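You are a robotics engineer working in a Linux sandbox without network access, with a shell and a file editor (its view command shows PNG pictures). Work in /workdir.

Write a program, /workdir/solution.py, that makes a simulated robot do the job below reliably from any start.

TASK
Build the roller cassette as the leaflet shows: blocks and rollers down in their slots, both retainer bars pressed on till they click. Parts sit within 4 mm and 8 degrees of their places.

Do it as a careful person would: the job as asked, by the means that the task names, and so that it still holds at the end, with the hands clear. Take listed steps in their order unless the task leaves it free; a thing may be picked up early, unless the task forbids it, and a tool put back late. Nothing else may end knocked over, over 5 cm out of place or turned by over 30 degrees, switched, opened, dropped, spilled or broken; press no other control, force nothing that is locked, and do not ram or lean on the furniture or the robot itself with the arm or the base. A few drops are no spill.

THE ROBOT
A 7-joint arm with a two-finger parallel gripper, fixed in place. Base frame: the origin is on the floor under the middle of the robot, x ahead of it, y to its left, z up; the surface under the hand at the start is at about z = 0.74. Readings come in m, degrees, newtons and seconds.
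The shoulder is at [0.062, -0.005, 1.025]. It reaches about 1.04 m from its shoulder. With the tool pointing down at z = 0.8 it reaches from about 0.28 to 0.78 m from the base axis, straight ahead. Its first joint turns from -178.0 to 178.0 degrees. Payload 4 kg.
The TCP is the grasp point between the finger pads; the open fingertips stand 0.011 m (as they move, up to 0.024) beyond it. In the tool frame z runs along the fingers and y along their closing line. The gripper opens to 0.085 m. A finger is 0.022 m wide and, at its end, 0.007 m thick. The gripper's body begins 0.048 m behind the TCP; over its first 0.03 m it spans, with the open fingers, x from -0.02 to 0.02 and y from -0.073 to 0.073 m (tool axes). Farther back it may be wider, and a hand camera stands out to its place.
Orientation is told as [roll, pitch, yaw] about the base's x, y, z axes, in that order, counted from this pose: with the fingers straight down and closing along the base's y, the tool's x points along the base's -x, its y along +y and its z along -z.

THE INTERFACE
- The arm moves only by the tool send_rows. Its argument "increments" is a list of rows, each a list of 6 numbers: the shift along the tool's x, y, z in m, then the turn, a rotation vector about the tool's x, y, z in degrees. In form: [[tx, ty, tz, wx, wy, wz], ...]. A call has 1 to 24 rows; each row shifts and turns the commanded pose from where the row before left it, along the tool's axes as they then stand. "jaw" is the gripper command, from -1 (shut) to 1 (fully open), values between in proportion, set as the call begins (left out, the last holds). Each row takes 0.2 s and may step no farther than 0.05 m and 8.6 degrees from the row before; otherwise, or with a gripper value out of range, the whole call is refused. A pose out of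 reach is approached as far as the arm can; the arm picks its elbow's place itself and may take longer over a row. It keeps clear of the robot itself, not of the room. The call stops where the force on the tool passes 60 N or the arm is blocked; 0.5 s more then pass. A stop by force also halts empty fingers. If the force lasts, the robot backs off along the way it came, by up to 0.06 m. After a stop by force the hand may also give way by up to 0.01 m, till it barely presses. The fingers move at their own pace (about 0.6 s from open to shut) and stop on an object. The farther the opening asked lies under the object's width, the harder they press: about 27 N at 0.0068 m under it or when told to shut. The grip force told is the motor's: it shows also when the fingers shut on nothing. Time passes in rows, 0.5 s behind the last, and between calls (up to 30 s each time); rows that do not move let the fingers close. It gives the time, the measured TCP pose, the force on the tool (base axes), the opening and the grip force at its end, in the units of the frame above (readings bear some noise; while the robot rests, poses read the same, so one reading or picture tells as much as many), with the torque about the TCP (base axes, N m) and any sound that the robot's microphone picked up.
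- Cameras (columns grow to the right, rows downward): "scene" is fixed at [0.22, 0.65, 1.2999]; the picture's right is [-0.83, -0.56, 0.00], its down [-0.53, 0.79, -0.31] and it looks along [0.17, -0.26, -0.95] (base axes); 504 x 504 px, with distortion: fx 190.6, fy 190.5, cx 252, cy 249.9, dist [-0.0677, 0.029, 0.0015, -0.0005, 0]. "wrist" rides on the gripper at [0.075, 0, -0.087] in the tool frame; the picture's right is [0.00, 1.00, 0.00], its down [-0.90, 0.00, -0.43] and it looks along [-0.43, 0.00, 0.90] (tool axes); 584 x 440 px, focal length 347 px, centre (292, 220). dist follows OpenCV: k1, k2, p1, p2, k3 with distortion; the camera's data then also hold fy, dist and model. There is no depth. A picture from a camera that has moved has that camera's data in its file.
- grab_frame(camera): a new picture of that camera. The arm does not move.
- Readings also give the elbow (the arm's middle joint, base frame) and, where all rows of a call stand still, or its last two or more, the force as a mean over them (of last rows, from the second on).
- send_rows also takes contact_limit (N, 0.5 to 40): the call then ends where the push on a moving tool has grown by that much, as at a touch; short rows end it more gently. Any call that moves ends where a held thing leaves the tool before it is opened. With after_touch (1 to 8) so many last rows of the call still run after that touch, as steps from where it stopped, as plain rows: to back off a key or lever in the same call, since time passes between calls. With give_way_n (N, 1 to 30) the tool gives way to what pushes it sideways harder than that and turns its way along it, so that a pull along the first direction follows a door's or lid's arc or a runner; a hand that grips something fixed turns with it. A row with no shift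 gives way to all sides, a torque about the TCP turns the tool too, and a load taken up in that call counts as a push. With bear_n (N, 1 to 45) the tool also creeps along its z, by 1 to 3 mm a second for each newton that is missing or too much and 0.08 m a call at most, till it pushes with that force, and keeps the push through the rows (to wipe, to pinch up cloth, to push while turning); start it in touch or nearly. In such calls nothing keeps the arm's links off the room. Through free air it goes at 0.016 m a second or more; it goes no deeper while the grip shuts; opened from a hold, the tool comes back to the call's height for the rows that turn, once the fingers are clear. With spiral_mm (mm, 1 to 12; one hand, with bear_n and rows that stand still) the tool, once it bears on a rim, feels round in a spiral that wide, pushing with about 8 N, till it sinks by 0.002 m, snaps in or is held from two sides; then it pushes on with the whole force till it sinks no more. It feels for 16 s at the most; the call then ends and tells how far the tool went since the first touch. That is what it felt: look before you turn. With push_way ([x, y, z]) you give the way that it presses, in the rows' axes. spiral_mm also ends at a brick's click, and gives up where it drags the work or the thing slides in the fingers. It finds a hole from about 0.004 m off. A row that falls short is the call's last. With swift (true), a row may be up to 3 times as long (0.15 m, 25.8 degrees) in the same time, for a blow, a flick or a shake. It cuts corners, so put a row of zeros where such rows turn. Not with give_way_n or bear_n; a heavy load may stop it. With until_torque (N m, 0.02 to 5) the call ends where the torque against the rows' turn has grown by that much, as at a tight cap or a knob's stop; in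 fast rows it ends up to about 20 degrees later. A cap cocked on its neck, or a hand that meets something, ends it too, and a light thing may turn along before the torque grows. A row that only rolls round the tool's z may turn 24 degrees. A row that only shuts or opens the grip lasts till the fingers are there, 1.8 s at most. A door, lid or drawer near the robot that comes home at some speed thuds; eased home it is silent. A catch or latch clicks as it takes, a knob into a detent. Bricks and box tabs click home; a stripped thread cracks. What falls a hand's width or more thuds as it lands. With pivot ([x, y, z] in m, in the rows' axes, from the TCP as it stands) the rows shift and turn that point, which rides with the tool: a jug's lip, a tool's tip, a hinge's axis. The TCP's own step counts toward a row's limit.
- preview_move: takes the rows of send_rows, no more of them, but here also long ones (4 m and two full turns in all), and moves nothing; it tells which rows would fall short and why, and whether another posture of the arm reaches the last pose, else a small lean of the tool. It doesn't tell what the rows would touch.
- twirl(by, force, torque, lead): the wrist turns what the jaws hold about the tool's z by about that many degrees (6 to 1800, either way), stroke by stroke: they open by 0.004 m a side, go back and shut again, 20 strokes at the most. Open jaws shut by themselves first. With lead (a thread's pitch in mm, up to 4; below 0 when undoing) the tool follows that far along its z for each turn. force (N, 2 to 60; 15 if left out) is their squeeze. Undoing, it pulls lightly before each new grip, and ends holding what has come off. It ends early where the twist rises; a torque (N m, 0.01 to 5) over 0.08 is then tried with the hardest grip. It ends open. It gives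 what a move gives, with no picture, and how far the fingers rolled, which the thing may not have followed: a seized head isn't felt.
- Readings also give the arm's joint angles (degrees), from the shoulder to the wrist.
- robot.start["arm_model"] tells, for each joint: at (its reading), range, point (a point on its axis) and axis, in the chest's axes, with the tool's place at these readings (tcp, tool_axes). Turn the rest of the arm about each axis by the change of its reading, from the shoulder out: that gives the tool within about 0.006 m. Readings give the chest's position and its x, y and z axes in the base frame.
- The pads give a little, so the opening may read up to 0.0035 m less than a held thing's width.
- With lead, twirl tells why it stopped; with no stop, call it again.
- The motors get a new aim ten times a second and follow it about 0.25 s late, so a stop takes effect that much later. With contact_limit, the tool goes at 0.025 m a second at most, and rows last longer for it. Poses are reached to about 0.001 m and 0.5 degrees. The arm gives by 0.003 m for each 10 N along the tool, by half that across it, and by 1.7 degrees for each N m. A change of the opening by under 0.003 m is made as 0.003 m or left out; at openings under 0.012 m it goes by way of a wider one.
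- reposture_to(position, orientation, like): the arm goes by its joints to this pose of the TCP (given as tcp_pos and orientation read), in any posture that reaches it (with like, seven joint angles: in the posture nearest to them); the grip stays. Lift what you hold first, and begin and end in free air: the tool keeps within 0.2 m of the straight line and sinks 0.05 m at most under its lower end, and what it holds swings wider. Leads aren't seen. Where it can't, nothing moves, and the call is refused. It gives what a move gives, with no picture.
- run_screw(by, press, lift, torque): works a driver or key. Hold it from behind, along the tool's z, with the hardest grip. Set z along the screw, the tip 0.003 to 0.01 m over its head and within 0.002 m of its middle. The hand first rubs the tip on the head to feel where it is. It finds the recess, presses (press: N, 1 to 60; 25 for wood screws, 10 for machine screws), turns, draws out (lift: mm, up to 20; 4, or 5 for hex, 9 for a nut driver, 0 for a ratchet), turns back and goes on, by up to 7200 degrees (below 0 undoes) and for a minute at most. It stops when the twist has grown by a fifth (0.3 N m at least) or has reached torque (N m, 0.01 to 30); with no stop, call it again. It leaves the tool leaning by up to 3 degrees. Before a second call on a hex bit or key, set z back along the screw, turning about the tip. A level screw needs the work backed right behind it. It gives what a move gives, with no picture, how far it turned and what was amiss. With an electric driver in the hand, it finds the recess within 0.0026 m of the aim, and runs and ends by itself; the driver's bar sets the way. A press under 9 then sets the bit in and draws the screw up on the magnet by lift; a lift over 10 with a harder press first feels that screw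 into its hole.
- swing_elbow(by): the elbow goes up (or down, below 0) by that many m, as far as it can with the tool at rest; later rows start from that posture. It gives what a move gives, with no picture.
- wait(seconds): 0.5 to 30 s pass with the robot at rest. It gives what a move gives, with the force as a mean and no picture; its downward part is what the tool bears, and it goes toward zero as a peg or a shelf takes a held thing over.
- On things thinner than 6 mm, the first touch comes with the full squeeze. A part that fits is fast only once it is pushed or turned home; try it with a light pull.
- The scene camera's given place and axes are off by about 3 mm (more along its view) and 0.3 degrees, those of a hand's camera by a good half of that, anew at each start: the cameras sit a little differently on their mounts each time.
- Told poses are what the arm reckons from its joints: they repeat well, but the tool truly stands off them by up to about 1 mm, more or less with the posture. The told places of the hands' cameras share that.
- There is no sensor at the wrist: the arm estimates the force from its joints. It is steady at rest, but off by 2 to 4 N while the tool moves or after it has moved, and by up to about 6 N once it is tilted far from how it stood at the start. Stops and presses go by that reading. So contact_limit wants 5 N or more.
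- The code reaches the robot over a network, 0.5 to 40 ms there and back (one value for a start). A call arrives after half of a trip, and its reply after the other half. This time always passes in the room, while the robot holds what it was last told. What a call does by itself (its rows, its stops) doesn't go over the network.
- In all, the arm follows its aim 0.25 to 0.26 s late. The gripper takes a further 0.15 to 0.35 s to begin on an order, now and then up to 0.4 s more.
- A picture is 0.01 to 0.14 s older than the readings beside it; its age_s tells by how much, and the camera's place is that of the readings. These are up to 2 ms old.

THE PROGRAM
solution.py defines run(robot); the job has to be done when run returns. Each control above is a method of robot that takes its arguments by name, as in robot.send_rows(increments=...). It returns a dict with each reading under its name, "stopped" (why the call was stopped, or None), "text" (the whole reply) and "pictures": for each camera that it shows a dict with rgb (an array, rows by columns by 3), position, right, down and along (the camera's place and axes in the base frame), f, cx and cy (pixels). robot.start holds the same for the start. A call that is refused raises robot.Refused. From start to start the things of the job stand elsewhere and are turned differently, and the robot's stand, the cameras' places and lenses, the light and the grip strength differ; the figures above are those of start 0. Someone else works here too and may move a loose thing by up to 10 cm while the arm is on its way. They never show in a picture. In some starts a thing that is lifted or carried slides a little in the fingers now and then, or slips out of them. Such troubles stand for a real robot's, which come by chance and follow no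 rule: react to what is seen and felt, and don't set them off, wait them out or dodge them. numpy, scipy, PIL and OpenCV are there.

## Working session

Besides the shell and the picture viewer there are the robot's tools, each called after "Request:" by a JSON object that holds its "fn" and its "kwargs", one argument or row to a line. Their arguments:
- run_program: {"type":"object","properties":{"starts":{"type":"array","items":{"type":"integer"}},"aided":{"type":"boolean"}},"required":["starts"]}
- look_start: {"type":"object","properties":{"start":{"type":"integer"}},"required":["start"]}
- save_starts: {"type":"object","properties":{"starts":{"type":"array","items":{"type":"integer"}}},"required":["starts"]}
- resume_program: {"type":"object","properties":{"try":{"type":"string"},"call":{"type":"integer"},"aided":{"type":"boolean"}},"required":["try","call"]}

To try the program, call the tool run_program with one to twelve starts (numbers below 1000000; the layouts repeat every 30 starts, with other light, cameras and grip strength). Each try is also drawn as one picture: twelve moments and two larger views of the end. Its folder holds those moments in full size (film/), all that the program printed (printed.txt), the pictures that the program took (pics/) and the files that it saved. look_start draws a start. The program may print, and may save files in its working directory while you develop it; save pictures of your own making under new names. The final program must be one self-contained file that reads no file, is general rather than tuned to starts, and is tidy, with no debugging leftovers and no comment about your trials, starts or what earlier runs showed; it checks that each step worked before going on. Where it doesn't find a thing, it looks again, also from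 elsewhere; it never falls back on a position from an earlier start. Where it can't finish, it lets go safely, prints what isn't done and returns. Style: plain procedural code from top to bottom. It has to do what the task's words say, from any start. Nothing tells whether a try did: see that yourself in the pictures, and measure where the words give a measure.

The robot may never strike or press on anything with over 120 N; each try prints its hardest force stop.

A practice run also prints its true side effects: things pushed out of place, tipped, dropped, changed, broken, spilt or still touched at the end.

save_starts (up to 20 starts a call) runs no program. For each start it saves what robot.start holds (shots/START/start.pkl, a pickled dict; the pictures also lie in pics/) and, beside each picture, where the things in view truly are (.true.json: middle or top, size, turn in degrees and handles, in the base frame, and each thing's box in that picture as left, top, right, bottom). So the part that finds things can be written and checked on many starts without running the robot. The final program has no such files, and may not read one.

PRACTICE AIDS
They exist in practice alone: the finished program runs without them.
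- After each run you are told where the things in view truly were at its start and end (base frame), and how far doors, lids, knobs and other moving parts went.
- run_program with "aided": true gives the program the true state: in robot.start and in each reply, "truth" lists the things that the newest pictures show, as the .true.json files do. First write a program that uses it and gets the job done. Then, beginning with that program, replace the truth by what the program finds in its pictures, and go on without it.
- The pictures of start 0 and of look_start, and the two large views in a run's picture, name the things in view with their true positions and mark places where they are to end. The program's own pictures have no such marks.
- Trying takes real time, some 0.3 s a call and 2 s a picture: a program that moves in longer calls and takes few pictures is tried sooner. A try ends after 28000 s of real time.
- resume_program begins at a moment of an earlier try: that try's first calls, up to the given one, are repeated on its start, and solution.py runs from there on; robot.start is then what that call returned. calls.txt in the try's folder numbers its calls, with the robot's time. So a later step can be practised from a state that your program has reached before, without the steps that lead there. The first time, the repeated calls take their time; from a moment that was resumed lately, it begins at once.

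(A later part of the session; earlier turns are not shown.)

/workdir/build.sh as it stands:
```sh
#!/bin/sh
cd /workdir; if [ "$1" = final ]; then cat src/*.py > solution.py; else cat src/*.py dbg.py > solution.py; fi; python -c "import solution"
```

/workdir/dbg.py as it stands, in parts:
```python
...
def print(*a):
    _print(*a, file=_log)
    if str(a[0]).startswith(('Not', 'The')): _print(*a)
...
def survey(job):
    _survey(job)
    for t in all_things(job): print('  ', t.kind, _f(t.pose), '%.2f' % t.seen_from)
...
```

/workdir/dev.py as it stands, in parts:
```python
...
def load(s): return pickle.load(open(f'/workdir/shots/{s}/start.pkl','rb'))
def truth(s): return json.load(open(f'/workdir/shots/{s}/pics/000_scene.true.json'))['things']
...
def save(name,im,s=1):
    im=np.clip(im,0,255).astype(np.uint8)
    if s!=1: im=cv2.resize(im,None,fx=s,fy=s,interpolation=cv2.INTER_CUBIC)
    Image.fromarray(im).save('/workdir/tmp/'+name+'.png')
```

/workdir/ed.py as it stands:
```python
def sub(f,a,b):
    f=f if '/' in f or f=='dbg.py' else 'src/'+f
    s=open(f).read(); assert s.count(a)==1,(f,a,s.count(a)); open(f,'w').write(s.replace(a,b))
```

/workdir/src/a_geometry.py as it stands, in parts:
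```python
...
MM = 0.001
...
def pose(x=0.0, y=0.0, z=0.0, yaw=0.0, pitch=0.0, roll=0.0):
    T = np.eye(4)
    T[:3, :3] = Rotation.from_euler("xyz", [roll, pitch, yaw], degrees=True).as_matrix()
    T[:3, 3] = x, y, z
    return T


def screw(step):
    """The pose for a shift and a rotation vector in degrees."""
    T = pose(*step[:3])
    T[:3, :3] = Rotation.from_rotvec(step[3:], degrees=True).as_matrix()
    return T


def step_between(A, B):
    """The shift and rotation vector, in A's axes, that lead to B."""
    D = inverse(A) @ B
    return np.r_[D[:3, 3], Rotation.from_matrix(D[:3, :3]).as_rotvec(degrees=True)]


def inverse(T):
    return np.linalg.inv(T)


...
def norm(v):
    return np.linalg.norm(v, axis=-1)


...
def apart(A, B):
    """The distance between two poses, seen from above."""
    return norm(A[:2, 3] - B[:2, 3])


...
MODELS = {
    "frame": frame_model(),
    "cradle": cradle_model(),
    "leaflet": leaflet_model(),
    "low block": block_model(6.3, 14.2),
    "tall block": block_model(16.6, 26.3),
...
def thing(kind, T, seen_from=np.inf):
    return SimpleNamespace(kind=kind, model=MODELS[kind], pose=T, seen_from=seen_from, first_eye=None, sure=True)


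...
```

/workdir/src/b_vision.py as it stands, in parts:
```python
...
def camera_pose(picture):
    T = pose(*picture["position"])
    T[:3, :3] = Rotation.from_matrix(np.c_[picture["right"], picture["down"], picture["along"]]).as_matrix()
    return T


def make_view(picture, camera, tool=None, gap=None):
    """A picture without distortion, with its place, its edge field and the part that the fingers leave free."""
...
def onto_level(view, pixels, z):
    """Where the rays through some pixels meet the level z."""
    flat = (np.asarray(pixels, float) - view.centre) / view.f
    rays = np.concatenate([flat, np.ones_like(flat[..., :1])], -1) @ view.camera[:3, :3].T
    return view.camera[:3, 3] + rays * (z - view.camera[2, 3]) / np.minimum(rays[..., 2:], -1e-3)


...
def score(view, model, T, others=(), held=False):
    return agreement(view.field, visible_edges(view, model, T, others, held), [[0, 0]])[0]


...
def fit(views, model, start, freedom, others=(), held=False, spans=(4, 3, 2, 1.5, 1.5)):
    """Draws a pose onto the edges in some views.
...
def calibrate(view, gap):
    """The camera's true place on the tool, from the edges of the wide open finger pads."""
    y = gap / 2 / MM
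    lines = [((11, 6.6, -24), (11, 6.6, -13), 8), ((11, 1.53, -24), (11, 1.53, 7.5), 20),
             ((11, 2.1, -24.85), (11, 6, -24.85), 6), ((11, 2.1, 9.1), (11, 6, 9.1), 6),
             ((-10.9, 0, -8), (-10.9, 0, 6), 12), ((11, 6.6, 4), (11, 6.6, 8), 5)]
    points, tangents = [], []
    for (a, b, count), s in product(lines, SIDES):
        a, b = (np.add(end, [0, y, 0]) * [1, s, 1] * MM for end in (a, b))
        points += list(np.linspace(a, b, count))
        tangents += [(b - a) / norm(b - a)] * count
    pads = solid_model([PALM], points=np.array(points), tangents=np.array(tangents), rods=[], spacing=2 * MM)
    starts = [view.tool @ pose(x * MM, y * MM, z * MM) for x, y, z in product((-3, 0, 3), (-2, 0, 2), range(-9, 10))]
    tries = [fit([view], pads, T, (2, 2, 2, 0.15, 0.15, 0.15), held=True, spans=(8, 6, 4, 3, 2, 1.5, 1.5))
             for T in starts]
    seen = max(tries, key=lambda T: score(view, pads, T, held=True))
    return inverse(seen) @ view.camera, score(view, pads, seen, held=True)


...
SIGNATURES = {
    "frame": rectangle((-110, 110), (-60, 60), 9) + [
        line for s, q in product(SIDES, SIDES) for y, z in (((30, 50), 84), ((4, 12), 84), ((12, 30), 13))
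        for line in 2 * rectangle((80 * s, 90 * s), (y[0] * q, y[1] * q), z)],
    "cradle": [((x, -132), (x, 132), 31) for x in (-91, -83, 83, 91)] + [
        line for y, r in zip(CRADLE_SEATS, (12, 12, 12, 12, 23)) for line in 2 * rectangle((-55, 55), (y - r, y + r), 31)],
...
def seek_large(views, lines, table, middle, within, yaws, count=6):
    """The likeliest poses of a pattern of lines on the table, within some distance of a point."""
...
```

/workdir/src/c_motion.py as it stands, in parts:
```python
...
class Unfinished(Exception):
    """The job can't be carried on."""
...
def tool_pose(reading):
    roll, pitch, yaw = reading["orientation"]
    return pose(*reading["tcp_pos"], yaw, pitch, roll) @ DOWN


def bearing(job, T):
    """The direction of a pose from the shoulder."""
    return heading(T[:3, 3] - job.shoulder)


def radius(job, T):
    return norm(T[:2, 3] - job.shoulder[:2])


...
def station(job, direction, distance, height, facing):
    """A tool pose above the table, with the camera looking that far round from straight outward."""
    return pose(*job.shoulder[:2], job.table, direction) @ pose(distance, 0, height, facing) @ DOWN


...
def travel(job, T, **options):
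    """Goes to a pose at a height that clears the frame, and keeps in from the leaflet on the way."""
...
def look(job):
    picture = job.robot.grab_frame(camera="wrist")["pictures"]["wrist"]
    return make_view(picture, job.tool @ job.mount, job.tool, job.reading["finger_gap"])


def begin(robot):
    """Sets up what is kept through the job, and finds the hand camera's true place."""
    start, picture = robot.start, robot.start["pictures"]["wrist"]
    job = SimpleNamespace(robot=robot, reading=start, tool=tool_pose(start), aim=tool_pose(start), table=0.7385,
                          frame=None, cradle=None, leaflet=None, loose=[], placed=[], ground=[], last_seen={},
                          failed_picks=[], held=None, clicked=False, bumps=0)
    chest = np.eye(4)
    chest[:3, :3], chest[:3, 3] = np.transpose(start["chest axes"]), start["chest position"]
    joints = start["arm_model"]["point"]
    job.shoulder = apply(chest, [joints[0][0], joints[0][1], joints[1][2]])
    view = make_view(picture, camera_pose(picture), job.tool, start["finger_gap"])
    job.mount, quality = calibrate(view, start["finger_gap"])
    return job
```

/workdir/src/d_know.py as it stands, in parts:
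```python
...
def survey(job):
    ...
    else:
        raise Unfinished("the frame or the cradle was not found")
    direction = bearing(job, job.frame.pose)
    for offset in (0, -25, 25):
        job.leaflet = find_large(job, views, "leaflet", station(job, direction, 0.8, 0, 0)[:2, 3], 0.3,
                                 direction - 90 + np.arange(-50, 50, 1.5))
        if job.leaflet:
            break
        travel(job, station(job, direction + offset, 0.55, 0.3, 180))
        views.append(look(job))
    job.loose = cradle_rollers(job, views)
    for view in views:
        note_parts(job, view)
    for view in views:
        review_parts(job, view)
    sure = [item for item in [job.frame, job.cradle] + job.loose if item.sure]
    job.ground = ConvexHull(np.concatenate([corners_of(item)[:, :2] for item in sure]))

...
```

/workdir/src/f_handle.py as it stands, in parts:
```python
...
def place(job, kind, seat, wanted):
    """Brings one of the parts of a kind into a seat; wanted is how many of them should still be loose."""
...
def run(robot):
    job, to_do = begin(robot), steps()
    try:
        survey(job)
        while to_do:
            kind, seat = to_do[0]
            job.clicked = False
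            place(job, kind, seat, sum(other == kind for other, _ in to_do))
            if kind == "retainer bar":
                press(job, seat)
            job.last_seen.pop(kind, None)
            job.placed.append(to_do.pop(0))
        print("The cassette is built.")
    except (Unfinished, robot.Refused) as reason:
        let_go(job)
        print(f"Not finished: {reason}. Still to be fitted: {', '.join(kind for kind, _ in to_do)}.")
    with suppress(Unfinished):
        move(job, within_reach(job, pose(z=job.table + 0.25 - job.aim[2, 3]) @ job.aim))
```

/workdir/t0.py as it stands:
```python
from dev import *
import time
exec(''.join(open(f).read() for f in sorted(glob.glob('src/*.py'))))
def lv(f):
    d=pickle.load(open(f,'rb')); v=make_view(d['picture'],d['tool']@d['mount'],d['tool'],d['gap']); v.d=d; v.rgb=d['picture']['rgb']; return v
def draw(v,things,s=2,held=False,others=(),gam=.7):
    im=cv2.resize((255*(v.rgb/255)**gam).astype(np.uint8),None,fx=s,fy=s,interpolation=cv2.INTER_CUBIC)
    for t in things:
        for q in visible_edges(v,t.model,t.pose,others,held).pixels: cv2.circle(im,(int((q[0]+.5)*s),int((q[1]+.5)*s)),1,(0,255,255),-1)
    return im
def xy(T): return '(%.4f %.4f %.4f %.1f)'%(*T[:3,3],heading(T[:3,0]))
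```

```bash
cd /workdir && cat > e1.py <<'E'
from ed import sub
sub('b_vision.py','''    starts = [view.tool @ pose(x * MM, y * MM, z * MM) for x, y, z in product((-3, 0, 3), (-2, 0, 2), range(-9, 10))]
    tries = [fit([view], pads, T, (2, 2, 2, 0.15, 0.15, 0.15), held=True, spans=(8, 6, 4, 3, 2, 1.5, 1.5))
             for T in starts]
    seen = max(tries, key=lambda T: score(view, pads, T, held=True))
    return inverse(seen) @ view.camera, score(view, pads, seen, held=True)
''','''    shifts = MM * np.array(list(product(np.arange(-4.5, 5, 1.5), (-3, 0, 3), range(-6, 7, 2))))
    tries = [fit([view], pads, view.tool @ pose(*shift), (2, 2, 2, 0.15, 0.15, 0.15), held=True,
                 spans=(8, 6, 4, 3, 2, 1.5, 1.5)) for shift in shifts]
    seen = max(tries, key=lambda T: score(view, pads, T, held=True))
    return inverse(seen) @ view.camera, score(view, pads, seen, held=True)
''')
E
python e1.py; cat > t35.py <<'E'
from t0 import *
from multiprocessing import Pool
ref={r[0]:r for r in pickle.load(open('tmp/cal_new.pkl','rb'))}
def one(s):
    st=load(s); p=st['pictures']['wrist']; tool=tool_pose(st)
    true=camera_pose(p)@screw(ref[s][2]*[MM,MM,MM,1,1,1])
    rng=np.random.default_rng(s); e=rng.uniform(-1,1,3)*[5,5,8]
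    v=make_view(p,true@pose(*e*MM),tool,st['finger_gap'])
    m,q=calibrate(v,st['finger_gap'])
    d=step_between(inverse(tool)@true,m)
    return s,q,np.r_[d[:3]*1e3,d[3:]],e
if __name__=='__main__':
    np.set_printoptions(precision=1,suppress=True,linewidth=200)
    with Pool(2) as P: R=P.map(one,list(ref))
    for r in sorted(R,key=lambda r:-norm(r[2][:3]))[:8]: print(r[0],'%.2f'%r[1],r[2],r[3])
E
export OMP_NUM_THREADS=1 OPENBLAS_NUM_THREADS=1; python t35.py | head
```

```text
106 0.56 [ 2.5 -0.9 -6.6  0.  -0.  -0. ] [ 4.8 -4.6 -6. ]
150 0.50 [-2.4  1.   6.1  0.   0.   0. ] [-5.   4.3  4.6]
137 0.94 [ 0.2  0.   0.   0.  -0.1  0. ] [ 3.6 -2.2 -1.2]
125 0.95 [ 0.1  0.1 -0.   0.1 -0.1 -0. ] [ 3.5 -0.1 -1.8]
143 0.93 [-0.1  0.1 -0.   0.1  0.  -0. ] [-0.9  4.8  0.1]
155 0.95 [ 0.1  0.1 -0.   0.  -0.   0. ] [-1.9  3.3 -2.2]
139 0.97 [ 0.1  0.1 -0.   0.1 -0.  -0. ] [-0.8  0.8 -5.7]
17 0.93 [-0.   0.1 -0.   0.1 -0.  -0. ] [ 3.5 -3.4  0.9]
```

```bash
cd /workdir && cat > e1.py <<'E'
from ed import sub
sub('c_motion.py','''    """Sets up what is kept through the job, and finds the hand camera's true place."""
    start, picture = robot.start, robot.start["pictures"]["wrist"]
''','''    """Sets up what is kept through the job."""
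    start = robot.start
''')
sub('c_motion.py','''    view = make_view(picture, camera_pose(picture), job.tool, start["finger_gap"])
    job.mount, quality = calibrate(view, start["finger_gap"])
    return job
''','''    job.mount = inverse(job.tool) @ camera_pose(start["pictures"]["wrist"])
    return job


def find_mount(job):
    """Finds the hand camera's true place on the tool, if need be against other backgrounds."""
    for facing in (-90, 90, 180, -90):
        job.mount, quality = calibrate(look(job), job.reading["finger_gap"])
        if quality > 0.7:
            return
        travel(job, station(job, bearing(job, job.tool), 0.5, 0.33, facing), jaw=1)
    raise Unfinished("the hand camera does not show the fingers clearly")
''')
sub('f_handle.py','''        survey(job)
''','''        find_mount(job)
        survey(job)
''')
E
python e1.py; cat > t36.py <<'E'
from t0 import *
from multiprocessing import Pool
class R: pass
def one(s):
    r=R(); r.start=load(s); job=begin(r)
    picture = job.robot.start["pictures"]["scene"]
    scene = make_view(picture, camera_pose(picture))
    middle = onto_level(scene, scene.centre, job.table)
    cradle = seek_large([scene], SIGNATURES["cradle"], job.table, middle, 0.5, np.arange(0, 360, 2))[0]
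    tr=truth(s)
    c=[t for t in tr if 'cradle' in t['name']][0]; f=[t for t in tr if 'frame' in t['name'] or 'cassette' in t['name']][0]
    C=pose(*c['centre']);F=pose(*f['centre'])
    return s,apart(C,cradle),bearing(job,C),bearing(job,F)-bearing(job,C),radius(job,F),radius(job,C), bearing(job,job.tool),c['centre'][2]
if __name__=='__main__':
    print([t['name'] for t in truth(100)])
    ss=sorted(int(p.split('/')[1]) for p in glob.glob('shots/*/start.pkl'))
    with Pool(2) as P: Q=P.map(one,ss)
    for r in sorted(Q,key=lambda r:-r[1])[:8]: print(np.round(r,3))
    Q=np.array(Q); np.set_printoptions(precision=3,suppress=True); print(Q.min(0),Q.max(0))
E
export OMP_NUM_THREADS=1 OPENBLAS_NUM_THREADS=1; python t36.py | head -20
```

```text
['cassette frame', 'low bearing block', 'low bearing block', 'low bearing block', 'low bearing block', 'tall bearing block', 'tall bearing block', 'tall bearing block', 'tall bearing block', 'metal roller', 'rubber roller', 'metal roller', 'rubber roller', 'adhesive roll', 'retainer bar', 'retainer bar']multiprocessing.pool.RemoteTraceback: 
"""
Traceback (most recent call last):
  File "/workdir/t36.py", line 11, in one
    c=[t for t in tr if 'cradle' in t['name']][0]; f=[t for t in tr if 'frame' in t['name'] or 'cassette' in t['name']][0]
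      ~~~~~~~~~~~~~~~~~~~~~~~~~~~~~~~~~~~~~~~~^^^
IndexError: list index out of range
"""

The above exception was the direct cause of the following exception:

Traceback (most recent call last):
  File "/workdir/t36.py", line 17, in <module>
    with Pool(2) as P: Q=P.map(one,ss)
                         ~~~~~^^^^^^^^
IndexError: list index out of range
```

```bash
cd /workdir && python - <<'E'
import re
s=open('t36.py').read()
s=s.replace("c=[t for t in tr if 'cradle' in t['name']][0];","c={'centre':np.mean([t['centre'] for t in tr if 'roll' in t['name']],0)};").replace("    print([t['name'] for t in truth(100)])\n","")
open('t36.py','w').write(s)
E
export OMP_NUM_THREADS=1 OPENBLAS_NUM_THREADS=1; python t36.py 2>&1| head -20
```

```text
[145.      0.951  77.838 -28.892   0.594   0.646  58.248   0.77 ]
[133.      0.425  72.46  -24.074   0.456   0.537  57.289   0.77 ]
[121.      0.338  36.015 -29.491   0.502   0.62   33.407   0.77 ]
[ 1.3200e+02  1.9000e-02  8.9723e+01 -2.5956e+01  5.7000e-01  6.8400e-01
  3.2134e+01  7.7000e-01]
[ 2.2000e+01  1.8000e-02  7.5202e+01 -2.9442e+01  5.3300e-01  5.5800e-01
  3.5929e+01  7.7000e-01]
[ 1.9000e+01  1.8000e-02  7.0910e+01 -2.5706e+01  6.1800e-01  6.1700e-01
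  3.9690e+01  7.7000e-01]
[ 1.0500e+02  1.7000e-02  7.4510e+01 -3.1078e+01  5.6900e-01  6.0300e-01
  4.9231e+01  7.7000e-01]
[ 1.2600e+02  1.6000e-02  8.3525e+01 -2.1423e+01  6.3500e-01  7.1900e-01
  3.5862e+01  7.7000e-01]
[  0.      0.001  35.967 -40.344   0.376   0.485 -13.167   0.768] [156.      0.951  89.723 -18.577   0.635   0.73  105.641   0.77 ]
```

```bash
cd /workdir && cat > t37.py <<'E'
from t0 import *
class R: pass
ims=[]
for s in (145,133,121):
    r=R(); r.start=load(s); job=begin(r)
    picture = job.robot.start["pictures"]["scene"]
    scene = make_view(picture, camera_pose(picture))
    middle = onto_level(scene, scene.centre, job.table)
    cs = seek_large([scene], SIGNATURES["cradle"], job.table, middle, 0.5, np.arange(0, 360, 2))
    print(s, middle, scene.camera[:3,3], [(xy(c), round(bearing(job,c)), round(score(scene,MODELS['cradle'],c),2)) for c in cs])
    scene.rgb=scene.image.clip(0,255)
    ims.append(draw(scene,[thing('cradle',cs[0])],s=1))
save('m',np.hstack(ims),1.2)
E
python t37.py | head
```

```text
145 [0.49528265 1.23059276 0.7385    ] [ 0.22   -0.5     1.2999] [('(0.4918 1.5351 0.7385 170.0)', 74, np.float64(0.22)), ('(0.4883 1.5036 0.7385 -10.0)', 74, np.float64(0.21)), ('(0.4883 1.5246 0.7385 -12.0)', 74, np.float64(0.21)), ('(0.4988 1.5771 0.7385 -6.0)', 74, np.float64(0.26)), ('(0.4883 1.4756 0.7385 -16.0)', 74, np.float64(0.11)), ('(0.4813 1.4581 0.7385 164.0)', 74, np.float64(0.12))]
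133 [0.77650845 0.89688389 0.7385    ] [ 0.22   -0.5     1.4599] [('(0.4160 0.8899 0.7385 160.0)', 68, np.float64(0.31)), ('(0.4230 0.9284 0.7385 164.0)', 69, np.float64(0.25)), ('(0.4300 0.9389 0.7385 -18.0)', 68, np.float64(0.23)), ('(0.4335 0.9004 0.7385 168.0)', 67, np.float64(0.26)), ('(0.4300 0.8759 0.7385 166.0)', 67, np.float64(0.21)), ('(0.4370 0.9249 0.7385 172.0)', 68, np.float64(0.28))]
121 [ 0.99518385 -0.06524997  0.7385    ] [0.05   0.65   1.4599] [('(0.7992 0.1238 0.7385 162.0)', 10, np.float64(0.16)), ('(0.7852 0.0678 0.7385 -20.0)', 5, np.float64(0.06)), ('(0.8412 0.3408 0.7385 -14.0)', 24, np.float64(0.22)), ('(0.8272 0.2743 0.7385 170.0)', 20, np.float64(0.32)), ('(0.8167 0.2778 0.7385 166.0)', 20, np.float64(0.22)), ('(0.8342 0.3233 0.7385 168.0)', 23, np.float64(0.2))]
```

View /workdir/tmp/m.png

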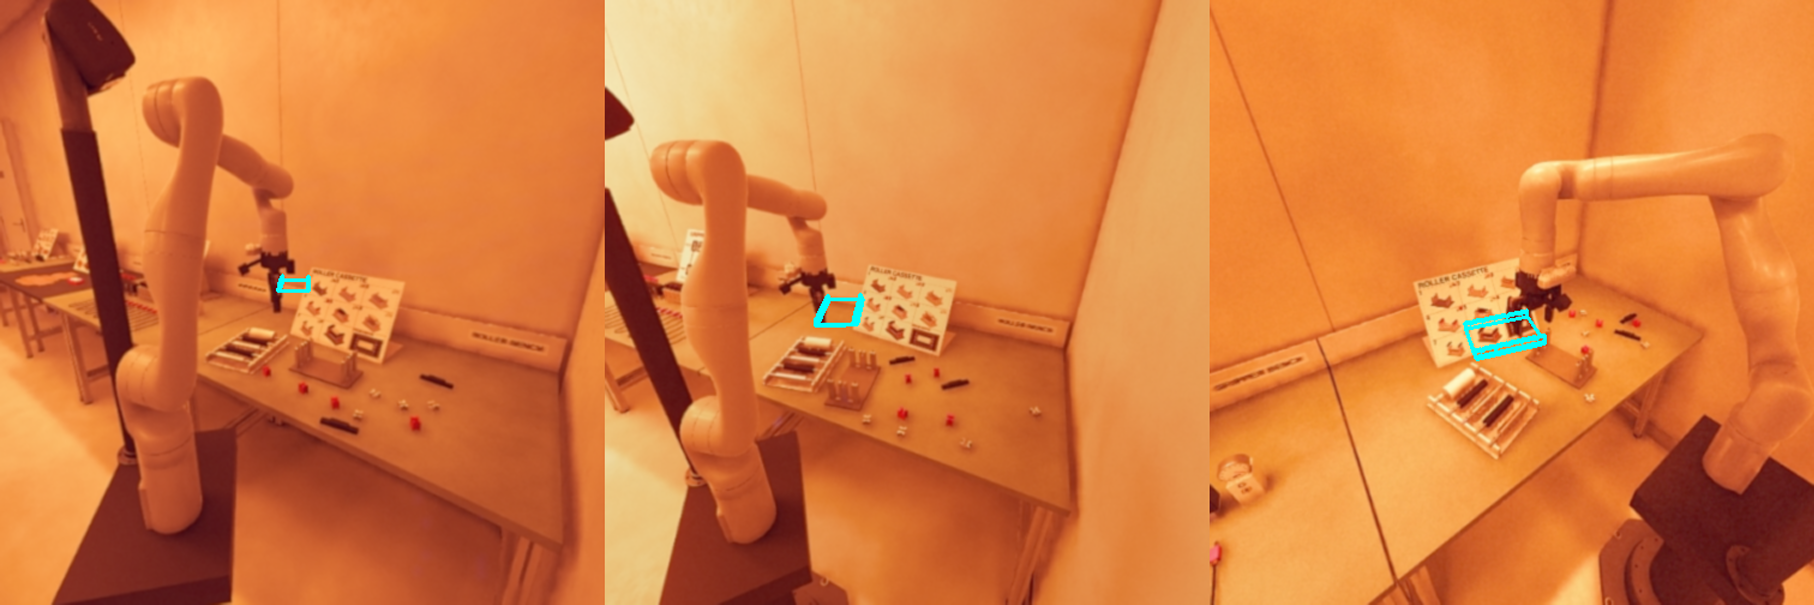

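Request:
{"fn": "save_starts", "kwargs": {
  "starts": [157,158,159,160,161,162,163,164,165,166,167,168,169,170,171,172,173,174,175,176]
}}

```text
shots/157: start.pkl, pics/000_scene.true.json, pics/000_wrist.true.json
shots/158: start.pkl, pics/000_scene.true.json, pics/000_wrist.true.json
shots/159: start.pkl, pics/000_scene.true.json, pics/000_wrist.true.json
shots/160: start.pkl, pics/000_scene.true.json, pics/000_wrist.true.json
shots/161: start.pkl, pics/000_scene.true.json, pics/000_wrist.true.json
shots/162: start.pkl, pics/000_scene.true.json, pics/000_wrist.true.json
shots/163: start.pkl, pics/000_scene.true.json, pics/000_wrist.true.json
shots/164: start.pkl, pics/000_scene.true.json, pics/000_wrist.true.json
shots/165: start.pkl, pics/000_scene.true.json, pics/000_wrist.true.json
shots/166: start.pkl, pics/000_scene.true.json, pics/000_wrist.true.json
shots/167: start.pkl, pics/000_scene.true.json, pics/000_wrist.true.json
shots/168: start.pkl, pics/000_scene.true.json, pics/000_wrist.true.json
shots/169: start.pkl, pics/000_scene.true.json, pics/000_wrist.true.json
shots/170: start.pkl, pics/000_scene.true.json, pics/000_wrist.true.json
shots/171: start.pkl, pics/000_scene.true.json, pics/000_wrist.true.json
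shots/172: start.pkl, pics/000_scene.true.json, pics/000_wrist.true.json
shots/173: start.pkl, pics/000_scene.true.json, pics/000_wrist.true.json
shots/174: start.pkl, pics/000_scene.true.json, pics/000_wrist.true.json
shots/175: start.pkl, pics/000_scene.true.json, pics/000_wrist.true.json
shots/176: start.pkl, pics/000_scene.true.json, pics/000_wrist.true.json
```

Request:
{"fn": "save_starts", "kwargs": {
  "starts": [177,178,179,180,181,182,183,184,185,186,187,188,189,190,191,192,193,194,195,196]
}}

```text
shots/177: start.pkl, pics/000_scene.true.json, pics/000_wrist.true.json
shots/178: start.pkl, pics/000_scene.true.json, pics/000_wrist.true.json
shots/179: start.pkl, pics/000_scene.true.json, pics/000_wrist.true.json
shots/180: start.pkl, pics/000_scene.true.json, pics/000_wrist.true.json
shots/181: start.pkl, pics/000_scene.true.json, pics/000_wrist.true.json
shots/182: start.pkl, pics/000_scene.true.json, pics/000_wrist.true.json
shots/183: start.pkl, pics/000_scene.true.json, pics/000_wrist.true.json
shots/184: start.pkl, pics/000_scene.true.json, pics/000_wrist.true.json
shots/185: start.pkl, pics/000_scene.true.json, pics/000_wrist.true.json
shots/186: start.pkl, pics/000_scene.true.json, pics/000_wrist.true.json
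shots/187: start.pkl, pics/000_scene.true.json, pics/000_wrist.true.json
shots/188: start.pkl, pics/000_scene.true.json, pics/000_wrist.true.json
shots/189: start.pkl, pics/000_scene.true.json, pics/000_wrist.true.json
shots/190: start.pkl, pics/000_scene.true.json, pics/000_wrist.true.json
shots/191: start.pkl, pics/000_scene.true.json, pics/000_wrist.true.json
shots/192: start.pkl, pics/000_scene.true.json, pics/000_wrist.true.json
shots/193: start.pkl, pics/000_scene.true.json, pics/000_wrist.true.json
shots/194: start.pkl, pics/000_scene.true.json, pics/000_wrist.true.json
shots/195: start.pkl, pics/000_scene.true.json, pics/000_wrist.true.json
shots/196: start.pkl, pics/000_scene.true.json, pics/000_wrist.true.json
```

Request:
{"fn": "save_starts", "kwargs": {
  "starts": [1000,1001,1002,1003,1004,1005,1006,1007,1008,1009,1010,1011,1012,1013,1014,1015,1016,1017,1018,1019]
}}

```text
shots/1000: start.pkl, pics/000_scene.true.json, pics/000_wrist.true.json
shots/1001: start.pkl, pics/000_scene.true.json, pics/000_wrist.true.json
shots/1002: start.pkl, pics/000_scene.true.json, pics/000_wrist.true.json
shots/1003: start.pkl, pics/000_scene.true.json, pics/000_wrist.true.json
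shots/1004: start.pkl, pics/000_scene.true.json, pics/000_wrist.true.json
shots/1005: start.pkl, pics/000_scene.true.json, pics/000_wrist.true.json
shots/1006: start.pkl, pics/000_scene.true.json, pics/000_wrist.true.json
shots/1007: start.pkl, pics/000_scene.true.json, pics/000_wrist.true.json
shots/1008: start.pkl, pics/000_scene.true.json, pics/000_wrist.true.json
shots/1009: start.pkl, pics/000_scene.true.json, pics/000_wrist.true.json
shots/1010: start.pkl, pics/000_scene.true.json, pics/000_wrist.true.json
shots/1011: start.pkl, pics/000_scene.true.json, pics/000_wrist.true.json
shots/1012: start.pkl, pics/000_scene.true.json, pics/000_wrist.true.json
shots/1013: start.pkl, pics/000_scene.true.json, pics/000_wrist.true.json
shots/1014: start.pkl, pics/000_scene.true.json, pics/000_wrist.true.json
shots/1015: start.pkl, pics/000_scene.true.json, pics/000_wrist.true.json
shots/1016: start.pkl, pics/000_scene.true.json, pics/000_wrist.true.json
shots/1017: start.pkl, pics/000_scene.true.json, pics/000_wrist.true.json
shots/1018: start.pkl, pics/000_scene.true.json, pics/000_wrist.true.json
shots/1019: start.pkl, pics/000_scene.true.json, pics/000_wrist.true.json
```

```bash
cd /workdir && cat > t36.py <<'E'
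from t0 import *
from multiprocessing import Pool
class R: pass
def one(s):
    r=R(); r.start=load(s); job=begin(r); t0=time.process_time()
    picture = job.robot.start["pictures"]["scene"]
    scene = make_view(picture, camera_pose(picture))
    middle = station(job, bearing(job, job.tool)+15, 0.3, 0, 0)[:2,3]
    cs = seek_large([scene], SIGNATURES["cradle"], job.table, middle, 0.6, np.arange(0, 360, 2))
    fs = seek_large([scene], SIGNATURES["frame"], job.table, middle, 0.6, np.arange(0, 180, 2))
    tr=truth(s)
    rs=[t['centre'] for t in tr if 'roll' in t['name']]; f=[t for t in tr if 'frame' in t['name']]
    C=pose(*np.mean(rs,0)) if rs else pose(); F=pose(*f[0]['centre']) if f else pose()
    v=make_view(r.start['pictures']['wrist'],job.tool@job.mount,job.tool,r.start['finger_gap'])
    q=calibrate(v,r.start['finger_gap'])[1]
    return s,apart(C,cs[0]),apart(F,fs[0]),score(scene,MODELS['cradle'],cs[0]),score(scene,MODELS['frame'],fs[0]),bearing(job,C)-bearing(job,job.tool),bearing(job,F)-bearing(job,C),radius(job,F),radius(job,C),norm(C[:2,3]-middle),q,len(rs),time.process_time()-t0,*scene.camera[:3,3]
if __name__=='__main__':
    ss=sorted(int(p.split('/')[1]) for p in glob.glob('shots/*/start.pkl'))
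    with Pool(2) as P: Q=P.map(one,ss)
    np.set_printoptions(precision=2,suppress=True,linewidth=200)
    Q=np.array(Q); np.save('tmp/Q.npy',Q)
    for r in sorted(Q,key=lambda r:-r[1])[:6]: print(r)
    print()
    for r in sorted(Q,key=lambda r:-r[2])[:8]: print(r)
    print(Q.min(0));print(Q.max(0)); print(np.unique(Q[:,-3:].round(2),axis=0,return_counts=True))
E
export OMP_NUM_THREADS=1 OPENBLAS_NUM_THREADS=1; timeout 570 python t36.py 2>&1| head -50
```

```text
[155.     0.06   0.     0.22   0.32  70.85 -22.39   0.63   0.73   0.61   0.95   5.     5.91   0.22   0.65   1.46]
[1002.      0.02    0.      0.34    0.41   21.11  -25.97    0.57    0.68    0.39    0.86    5.      4.46    0.4     0.65    1.3 ]
[1016.      0.02    0.      0.38    0.36   17.15  -22.02    0.46    0.64    0.34    0.96    5.      4.87    0.4     0.5     1.3 ]
[ 22.     0.02   0.36   0.43   0.15  39.27 -29.44   0.53   0.56   0.31   0.95   5.     6.91   0.22  -0.5    1.3 ]
[ 19.     0.02   0.01   0.66   0.43  31.22 -25.71   0.62   0.62   0.34   0.97   5.     6.96   0.4    0.65   1.46]
[132.     0.02   0.     0.49   0.42  57.59 -25.96   0.57   0.68   0.51   0.94   5.     7.13   0.4    0.5    1.46]

[145.     0.     0.66   0.44   0.14  19.59 -28.89   0.59   0.65   0.35   0.94   5.     7.17   0.22  -0.5    1.3 ]
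[167.     0.02   0.47   0.38   0.18  72.03 -18.58   0.51   0.63   0.53   0.92   5.     7.19   0.22  -0.5    1.3 ]
[103.     0.01   0.41   0.41   0.17  35.77 -24.08   0.46   0.54   0.28   0.93   5.     6.91   0.22  -0.5    1.3 ]
[177.     0.01   0.38   0.44   0.22  52.31 -37.73   0.45   0.58   0.39   0.96   5.     7.03   0.05   0.65   1.3 ]
[105.     0.02   0.38   0.43   0.02  25.28 -31.08   0.57   0.6    0.31   0.94   5.     6.82   0.22  -0.5    1.3 ]
[ 27.     0.01   0.37   0.4    0.23  27.85 -37.73   0.45   0.58   0.3    0.94   5.     6.67   0.22   0.65   1.3 ]
[ 22.     0.02   0.36   0.43   0.15  39.27 -29.44   0.53   0.56   0.31   0.95   5.     6.91   0.22  -0.5    1.3 ]
[147.     0.     0.34   0.52   0.24  63.87 -37.73   0.45   0.58   0.45   0.87   5.     7.38   0.22   0.65   1.46]
[  0.     0.     0.     0.22   0.02 -27.06 -40.34   0.38   0.48   0.2    0.79   5.     4.46   0.05  -0.5    1.3 ]
[1019.      0.06    0.66    0.66    0.47   88.9   -18.58    0.63    0.73    0.61    0.98    6.     10.82    0.4     0.65    1.46]
(array([[ 0.05,  0.5 ,  1.3 ],
       [ 0.05,  0.5 ,  1.46],
       [ 0.05,  0.65,  1.3 ],
       [ 0.05,  0.65,  1.46],
       [ 0.22, -0.5 ,  1.3 ],
       [ 0.22, -0.5 ,  1.46],
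       [ 0.22,  0.5 ,  1.3 ],
       [ 0.22,  0.5 ,  1.46],
       [ 0.22,  0.65,  1.3 ],
       [ 0.22,  0.65,  1.46],
       [ 0.4 ,  0.5 ,  1.3 ],
       [ 0.4 ,  0.5 ,  1.46],
       [ 0.4 ,  0.65,  1.3 ],
       [ 0.4 ,  0.65,  1.46]]), array([ 9, 11,  9,  8,  6,  2,  2, 10, 11, 20,  6, 14, 13, 29]))
```

```bash
cd /workdir && cat > e1.py <<'E'
from ed import sub
sub('d_know.py','''    middle = onto_level(scene, scene.centre, job.table)
    cradle = seek_large([scene], SIGNATURES["cradle"], job.table, middle, 0.5, np.arange(0, 360, 2))[0]
''','''    cradle = seek_large([scene], SIGNATURES["cradle"], job.table, job.shoulder, 0.85, np.arange(0, 360, 2))[0]
''')
sub('d_know.py','''        travel(job, station(job, direction + offset, 0.55, 0.3, 180))
''','''        travel(job, station(job, direction + offset, 0.5, 0.33, -45))
''')
E
python e1.py; cat > t36.py <<'E'
from t0 import *
from multiprocessing import Pool
class R: pass
def one(s):
    r=R(); r.start=load(s); job=begin(r); t0=time.process_time()
    picture = job.robot.start["pictures"]["scene"]
    scene = make_view(picture, camera_pose(picture))
    cs = seek_large([scene], SIGNATURES["cradle"], job.table, job.shoulder, 0.85, np.arange(0, 360, 2))
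    tr=truth(s)
    rs=[t['centre'] for t in tr if 'roll' in t['name'] and norm(t['centre'][:2])<.95]
    C=pose(*np.mean(rs,0))
    return s,apart(C,cs[0]),score(scene,MODELS['cradle'],cs[0]),len(rs),time.process_time()-t0
if __name__=='__main__':
    ss=sorted(int(p.split('/')[1]) for p in glob.glob('shots/*/start.pkl'))
    with Pool(2) as P: Q=P.map(one,ss)
    np.set_printoptions(precision=2,suppress=True,linewidth=200)
    Q=np.array(Q)
    for r in sorted(Q,key=lambda r:-r[1])[:6]: print(r)
    print(Q.min(0));print(Q.max(0))
E
export OMP_NUM_THREADS=1 OPENBLAS_NUM_THREADS=1; timeout 575 python t36.py 2>&1| head -50; ./build.sh; rm -f log.txt
```

```text
[1002.      0.02    0.41    5.      2.33]
[1016.      0.02    0.31    5.      5.16]
[19.    0.02  0.66  5.    2.49]
[132.     0.02   0.44   5.     1.78]
[22.    0.02  0.42  5.    1.68]
[126.     0.02   0.47   5.     2.36]
[0.   0.   0.31 5.   1.66]
[1019.      0.02    0.66    6.      6.88]
```

Request:
{"fn": "run_program", "kwargs": {
  "starts": [31,33,35,145,133,121]
}}

```text
start 31: the program ran to its end; ended at 790 s after 537 calls; force stops 0; side effects: none; picture: runs/024_start31/film.png
truly, at the start (base frame, m): cassette frame middle [0.559, 0.057, 0.787], turned -168.0 degrees; low bearing block middle [0.396, 0.098, 0.747], turned -36.0 degrees; low bearing block middle [0.435, -0.263, 0.747], turned 156.0 degrees; low bearing block middle [0.619, -0.138, 0.747], turned 115.0 degrees; tall bearing block middle [0.74, -0.192, 0.753], turned 135.0 degrees; tall bearing block middle [0.532, -0.353, 0.753], turned 80.0 degrees; tall bearing block middle [0.549, -0.057, 0.753], turned 2.0 degrees; tall bearing block middle [0.624, -0.231, 0.753], turned 121.0 degrees; metal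 roller middle [0.463, 0.337, 0.77], turned -75.0 degrees; rubber roller middle [0.511, 0.35, 0.77], turned -75.0 degrees; metal roller middle [0.559, 0.364, 0.77], turned -75.0 degrees; rubber roller middle [0.607, 0.377, 0.77], turned -75.0 degrees; adhesive roll middle [0.665, 0.393, 0.77], turned -75.0 degrees; retainer bar middle [0.514, -0.266, 0.749], turned 112.0 degrees; retainer bar middle [0.58, -0.37, 0.749], turned -1.0 degrees
truly, at the end (base frame, m): cassette frame middle [0.559, 0.057, 0.787], turned -168.0 degrees; low bearing block middle [0.639, 0.095, 0.761], turned -168.0 degrees; low bearing block middle [0.647, 0.054, 0.761], turned -169.0 degrees; tall bearing block middle [0.647, 0.053, 0.782], turned -168.0 degrees; tall bearing block middle [0.638, 0.095, 0.782], turned -168.0 degrees; metal roller middle [0.564, 0.037, 0.764], turned -168.0 degrees; rubber roller middle [0.563, 0.035, 0.789], turned -168.0 degrees; metal roller middle [0.555, 0.078, 0.764], turned -168.0 degrees; rubber roller middle [0.555, 0.078, 0.789], turned -168.0 degrees; adhesive roll middle [0.559, 0.057, 0.815], turned -168.0 degrees; retainer bar middle [0.476, 0.04, 0.835], turned -168.0 degrees; retainer bar middle [0.643, 0.074, 0.835], turned 12.0 degrees; leaflet middle [0.866, 0.188, 0.873], turned -96.0 degrees; roller cradle middle [0.568, 0.366, 0.756], turned -75.0 degrees
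The cassette is built.

start 33: the program ran to its end; ended at 713 s after 512 calls; force stops 0; side effects: none; picture: runs/024_start33/film.png
truly, at the start (base frame, m): cassette frame middle [0.456, 0.406, 0.787], turned -86.0 degrees; low bearing block middle [0.541, 0.226, 0.747], turned 133.0 degrees; low bearing block middle [0.596, 0.103, 0.747], turned 123.0 degrees; low bearing block middle [0.472, 0.106, 0.747], turned -118.0 degrees; low bearing block middle [0.495, 0.148, 0.747], turned 143.0 degrees; tall bearing block middle [0.322, 0.514, 0.753], turned 64.0 degrees; tall bearing block middle [0.398, 0.141, 0.753], turned -95.0 degrees; tall bearing block middle [0.305, 0.322, 0.753], turned 52.0 degrees; tall bearing block middle [0.493, 0.23, 0.753], turned -56.0 degrees; metal roller middle [0.034, 0.523, 0.77], turned -49.0 degrees; rubber roller middle [0.072, 0.555, 0.77], turned -49.0 degrees; metal roller middle [0.11, 0.588, 0.77], turned -49.0 degrees; rubber roller middle [0.148, 0.62, 0.77], turned -49.0 degrees; adhesive roll middle [0.194, 0.659, 0.77], turned -49.0 degrees; retainer bar middle [0.7, 0.346, 0.749], turned 148.0 degrees; retainer bar middle [0.341, 0.228, 0.749], turned 38.0 degrees
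truly, at the end (base frame, m): cassette frame middle [0.456, 0.406, 0.787], turned -86.0 degrees; low bearing block middle [0.429, 0.49, 0.761], turned 94.0 degrees; low bearing block middle [0.471, 0.493, 0.761], turned -86.0 degrees; tall bearing block middle [0.429, 0.49, 0.782], turned -86.0 degrees; tall bearing block middle [0.471, 0.493, 0.782], turned -86.0 degrees; metal roller middle [0.435, 0.405, 0.764], turned -86.0 degrees; rubber roller middle [0.435, 0.404, 0.789], turned -86.0 degrees; metal roller middle [0.478, 0.409, 0.764], turned -86.0 degrees; rubber roller middle [0.478, 0.408, 0.789], turned -86.0 degrees; adhesive roll middle [0.456, 0.406, 0.815], turned -86.0 degrees; retainer bar middle [0.45, 0.491, 0.835], turned 94.0 degrees; retainer bar middle [0.463, 0.322, 0.835], turned 95.0 degrees; leaflet middle [0.568, 0.69, 0.873], turned -42.0 degrees; roller cradle middle [0.118, 0.594, 0.756], turned -49.0 degrees
The cassette is built.

start 35: the program ran to its end; ended at 815 s after 546 calls; force stops 0; side effects: none; picture: runs/024_start35/film.png
truly, at the start (base frame, m): cassette frame middle [0.376, 0.543, 0.787], turned 44.0 degrees; low bearing block middle [0.619, 0.322, 0.747], turned 146.0 degrees; low bearing block middle [0.528, 0.621, 0.747], turned -136.0 degrees; low bearing block middle [0.688, 0.209, 0.747], turned 52.0 degrees; low bearing block middle [0.385, 0.37, 0.747], turned -39.0 degrees; tall bearing block middle [0.421, 0.447, 0.753], turned -174.0 degrees; tall bearing block middle [0.26, 0.445, 0.753], turned -78.0 degrees; tall bearing block middle [0.538, 0.392, 0.753], turned -55.0 degrees; tall bearing block middle [0.484, 0.343, 0.753], turned 100.0 degrees; metal roller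 middle [0.066, 0.682, 0.77], turned -66.0 degrees; rubber roller middle [0.112, 0.702, 0.77], turned -66.0 degrees; metal roller middle [0.157, 0.723, 0.77], turned -66.0 degrees; rubber roller middle [0.203, 0.743, 0.77], turned -66.0 degrees; adhesive roll middle [0.258, 0.767, 0.77], turned -66.0 degrees; retainer bar middle [0.678, 0.369, 0.749], turned -146.0 degrees; retainer bar middle [0.561, 0.25, 0.749], turned 22.0 degrees
truly, at the end (base frame, m): cassette frame middle [0.376, 0.543, 0.787], turned 44.0 degrees; low bearing block middle [0.423, 0.617, 0.761], turned -136.0 degrees; low bearing block middle [0.453, 0.587, 0.761], turned 44.0 degrees; tall bearing block middle [0.453, 0.587, 0.782], turned 44.0 degrees; tall bearing block middle [0.423, 0.617, 0.782], turned -136.0 degrees; metal roller middle [0.361, 0.558, 0.764], turned -136.0 degrees; rubber roller middle [0.362, 0.559, 0.789], turned -136.0 degrees; rubber roller middle [0.392, 0.527, 0.789], turned -136.0 degrees; adhesive roll middle [0.377, 0.543, 0.815], turned -136.0 degrees; retainer bar middle [0.438, 0.602, 0.835], turned -136.0 degrees; retainer bar middle [0.315, 0.484, 0.835], turned 44.0 degrees; leaflet middle [0.581, 0.788, 0.873], turned -49.0 degrees; roller cradle middle [0.166, 0.727, 0.756], turned -66.0 degrees
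The cassette is built.

start 145: the program ran to its end; ended at 862 s after 556 calls; force stops 0; side effects: none; picture: runs/024_start145/film.png
truly, at the start (base frame, m): cassette frame middle [0.45, 0.448, 0.787], turned 138.0 degrees; low bearing block middle [0.615, 0.224, 0.747], turned 178.0 degrees; low bearing block middle [0.697, 0.209, 0.747], turned -170.0 degrees; low bearing block middle [0.56, 0.287, 0.747], turned -144.0 degrees; low bearing block middle [0.481, 0.202, 0.747], turned -31.0 degrees; tall bearing block middle [0.256, 0.461, 0.753], turned -161.0 degrees; tall bearing block middle [0.432, 0.259, 0.753], turned 180.0 degrees; tall bearing block middle [0.357, 0.345, 0.753], turned -155.0 degrees; tall bearing block middle [0.61, 0.142, 0.753], turned 170.0 degrees; metal roller middle [0.139, 0.547, 0.77], turned -34.0 degrees; rubber roller middle [0.167, 0.589, 0.77], turned -34.0 degrees; metal roller middle [0.195, 0.63, 0.77], turned -34.0 degrees; rubber roller middle [0.223, 0.671, 0.77], turned -34.0 degrees; adhesive roll middle [0.256, 0.721, 0.77], turned -34.0 degrees; retainer bar middle [0.777, 0.327, 0.749], turned 41.0 degrees; retainer bar middle [0.421, 0.175, 0.749], turned -125.0 degrees
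truly, at the end (base frame, m): cassette frame middle [0.45, 0.448, 0.787], turned 138.0 degrees; low bearing block middle [0.373, 0.49, 0.761], turned 137.0 degrees; low bearing block middle [0.402, 0.521, 0.761], turned 137.0 degrees; tall bearing block middle [0.402, 0.522, 0.782], turned 138.0 degrees; tall bearing block middle [0.498, 0.375, 0.782], turned 138.0 degrees; tall bearing block middle [0.527, 0.407, 0.783], turned 138.0 degrees; tall bearing block middle [0.373, 0.49, 0.782], turned 138.0 degrees; metal roller middle [0.436, 0.433, 0.764], turned -43.0 degrees; rubber roller middle [0.465, 0.464, 0.79], turned -42.0 degrees; rubber roller middle [0.436, 0.432, 0.789], turned -42.0 degrees; adhesive roll middle [0.45, 0.448, 0.815], turned -43.0 degrees; retainer bar middle [0.387, 0.506, 0.835], turned 137.0 degrees; retainer bar middle [0.513, 0.391, 0.835], turned -43.0 degrees; leaflet middle [0.583, 0.686, 0.873], turned -48.0 degrees; roller cradle middle [0.2, 0.638, 0.756], turned -34.0 degrees
The cassette is built.

start 133: the program ran to its end; ended at 744 s after 180 calls; force stops 0; side effects: none; picture: runs/024_start133/film.png
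truly, at the start (base frame, m): cassette frame middle [0.363, 0.341, 0.787], turned -125.0 degrees; low bearing block middle [0.846, 0.011, 0.747], turned -100.0 degrees; low bearing block middle [0.441, 0.093, 0.747], turned 141.0 degrees; low bearing block middle [0.36, 0.171, 0.747], turned -24.0 degrees; low bearing block middle [0.587, -0.011, 0.747], turned 39.0 degrees; tall bearing block middle [0.646, 0.283, 0.753], turned 159.0 degrees; tall bearing block middle [0.465, 0.15, 0.753], turned -147.0 degrees; tall bearing block middle [0.54, 0.29, 0.753], turned -13.0 degrees; tall bearing block middle [0.586, 0.074, 0.753], turned -39.0 degrees; metal roller middle [0.166, 0.426, 0.77], turned -33.0 degrees; rubber roller middle [0.193, 0.468, 0.77], turned -33.0 degrees; metal roller middle [0.221, 0.51, 0.77], turned -33.0 degrees; rubber roller middle [0.248, 0.552, 0.77], turned -33.0 degrees; adhesive roll middle [0.281, 0.602, 0.77], turned -33.0 degrees; retainer bar middle [0.562, 0.406, 0.749], turned -95.0 degrees; retainer bar middle [0.683, 0.212, 0.749], turned 87.0 degrees
truly, at the end (base frame, m): cassette frame middle [0.363, 0.341, 0.787], turned -125.0 degrees; low bearing block middle [0.846, 0.011, 0.747], turned -100.0 degrees; low bearing block middle [0.441, 0.093, 0.747], turned 141.0 degrees; low bearing block middle [0.36, 0.171, 0.747], turned -24.0 degrees; low bearing block middle [0.587, -0.011, 0.747], turned 39.0 degrees; tall bearing block middle [0.646, 0.283, 0.753], turned 159.0 degrees; tall bearing block middle [0.465, 0.15, 0.753], turned -147.0 degrees; tall bearing block middle [0.54, 0.29, 0.753], turned -13.0 degrees; tall bearing block middle [0.586, 0.074, 0.753], turned -39.0 degrees; metal roller middle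 [0.166, 0.426, 0.77], turned -33.0 degrees; rubber roller middle [0.193, 0.468, 0.77], turned -33.0 degrees; metal roller middle [0.221, 0.51, 0.77], turned -33.0 degrees; rubber roller middle [0.248, 0.552, 0.77], turned -33.0 degrees; adhesive roll middle [0.281, 0.602, 0.77], turned -33.0 degrees; retainer bar middle [0.562, 0.406, 0.749], turned -95.0 degrees; retainer bar middle [0.683, 0.212, 0.749], turned 87.0 degrees
Not finished: a low block was not found. Still to be fitted: low block, low block, low block, low block, metal roller, metal roller, tall block, tall block, tall block, tall block, rubber roller, rubber roller, adhesive roll, retainer bar, retainer bar.

start 121: the program ran to its end; ended at 738 s after 513 calls; force stops 0; side effects: none; picture: runs/024_start121/film.png
truly, at the start (base frame, m): cassette frame middle [0.559, 0.057, 0.787], turned -168.0 degrees; low bearing block middle [0.396, 0.098, 0.747], turned -36.0 degrees; low bearing block middle [0.435, -0.263, 0.747], turned 156.0 degrees; low bearing block middle [0.619, -0.138, 0.747], turned 115.0 degrees; low bearing block middle [0.719, -0.241, 0.747], turned -113.0 degrees; tall bearing block middle [0.74, -0.192, 0.753], turned 135.0 degrees; tall bearing block middle [0.532, -0.353, 0.753], turned 80.0 degrees; tall bearing block middle [0.549, -0.057, 0.753], turned 2.0 degrees; tall bearing block middle [0.624, -0.231, 0.753], turned 121.0 degrees; metal roller middle [0.463, 0.337, 0.77], turned -75.0 degrees; rubber roller middle [0.511, 0.35, 0.77], turned -75.0 degrees; metal roller middle [0.559, 0.364, 0.77], turned -75.0 degrees; rubber roller middle [0.607, 0.377, 0.77], turned -75.0 degrees; adhesive roll middle [0.665, 0.393, 0.77],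 turned -75.0 degrees; retainer bar middle [0.514, -0.266, 0.749], turned 112.0 degrees; retainer bar middle [0.58, -0.37, 0.749], turned -1.0 degrees
truly, at the end (base frame, m): cassette frame middle [0.559, 0.057, 0.787], turned -168.0 degrees; low bearing block middle [0.639, 0.094, 0.761], turned -168.0 degrees; low bearing block middle [0.647, 0.054, 0.761], turned -168.0 degrees; tall bearing block middle [0.647, 0.053, 0.782], turned -168.0 degrees; tall bearing block middle [0.638, 0.095, 0.782], turned -168.0 degrees; tall bearing block middle [0.472, 0.061, 0.782], turned -168.0 degrees; metal roller middle [0.563, 0.037, 0.764], turned -168.0 degrees; rubber roller middle [0.563, 0.035, 0.789], turned -168.0 degrees; metal roller middle [0.555, 0.077, 0.764], turned -168.0 degrees; rubber roller middle [0.555, 0.078, 0.789], turned -168.0 degrees; adhesive roll middle [0.56, 0.057, 0.815], turned -168.0 degrees; retainer bar middle [0.476, 0.04, 0.835], turned -168.0 degrees; retainer bar middle [0.643, 0.074, 0.835], turned 12.0 degrees; leaflet middle [0.866, 0.188, 0.873], turned -96.0 degrees; roller cradle middle [0.569, 0.366, 0.756], turned -75.0 degrees
The cassette is built.
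```

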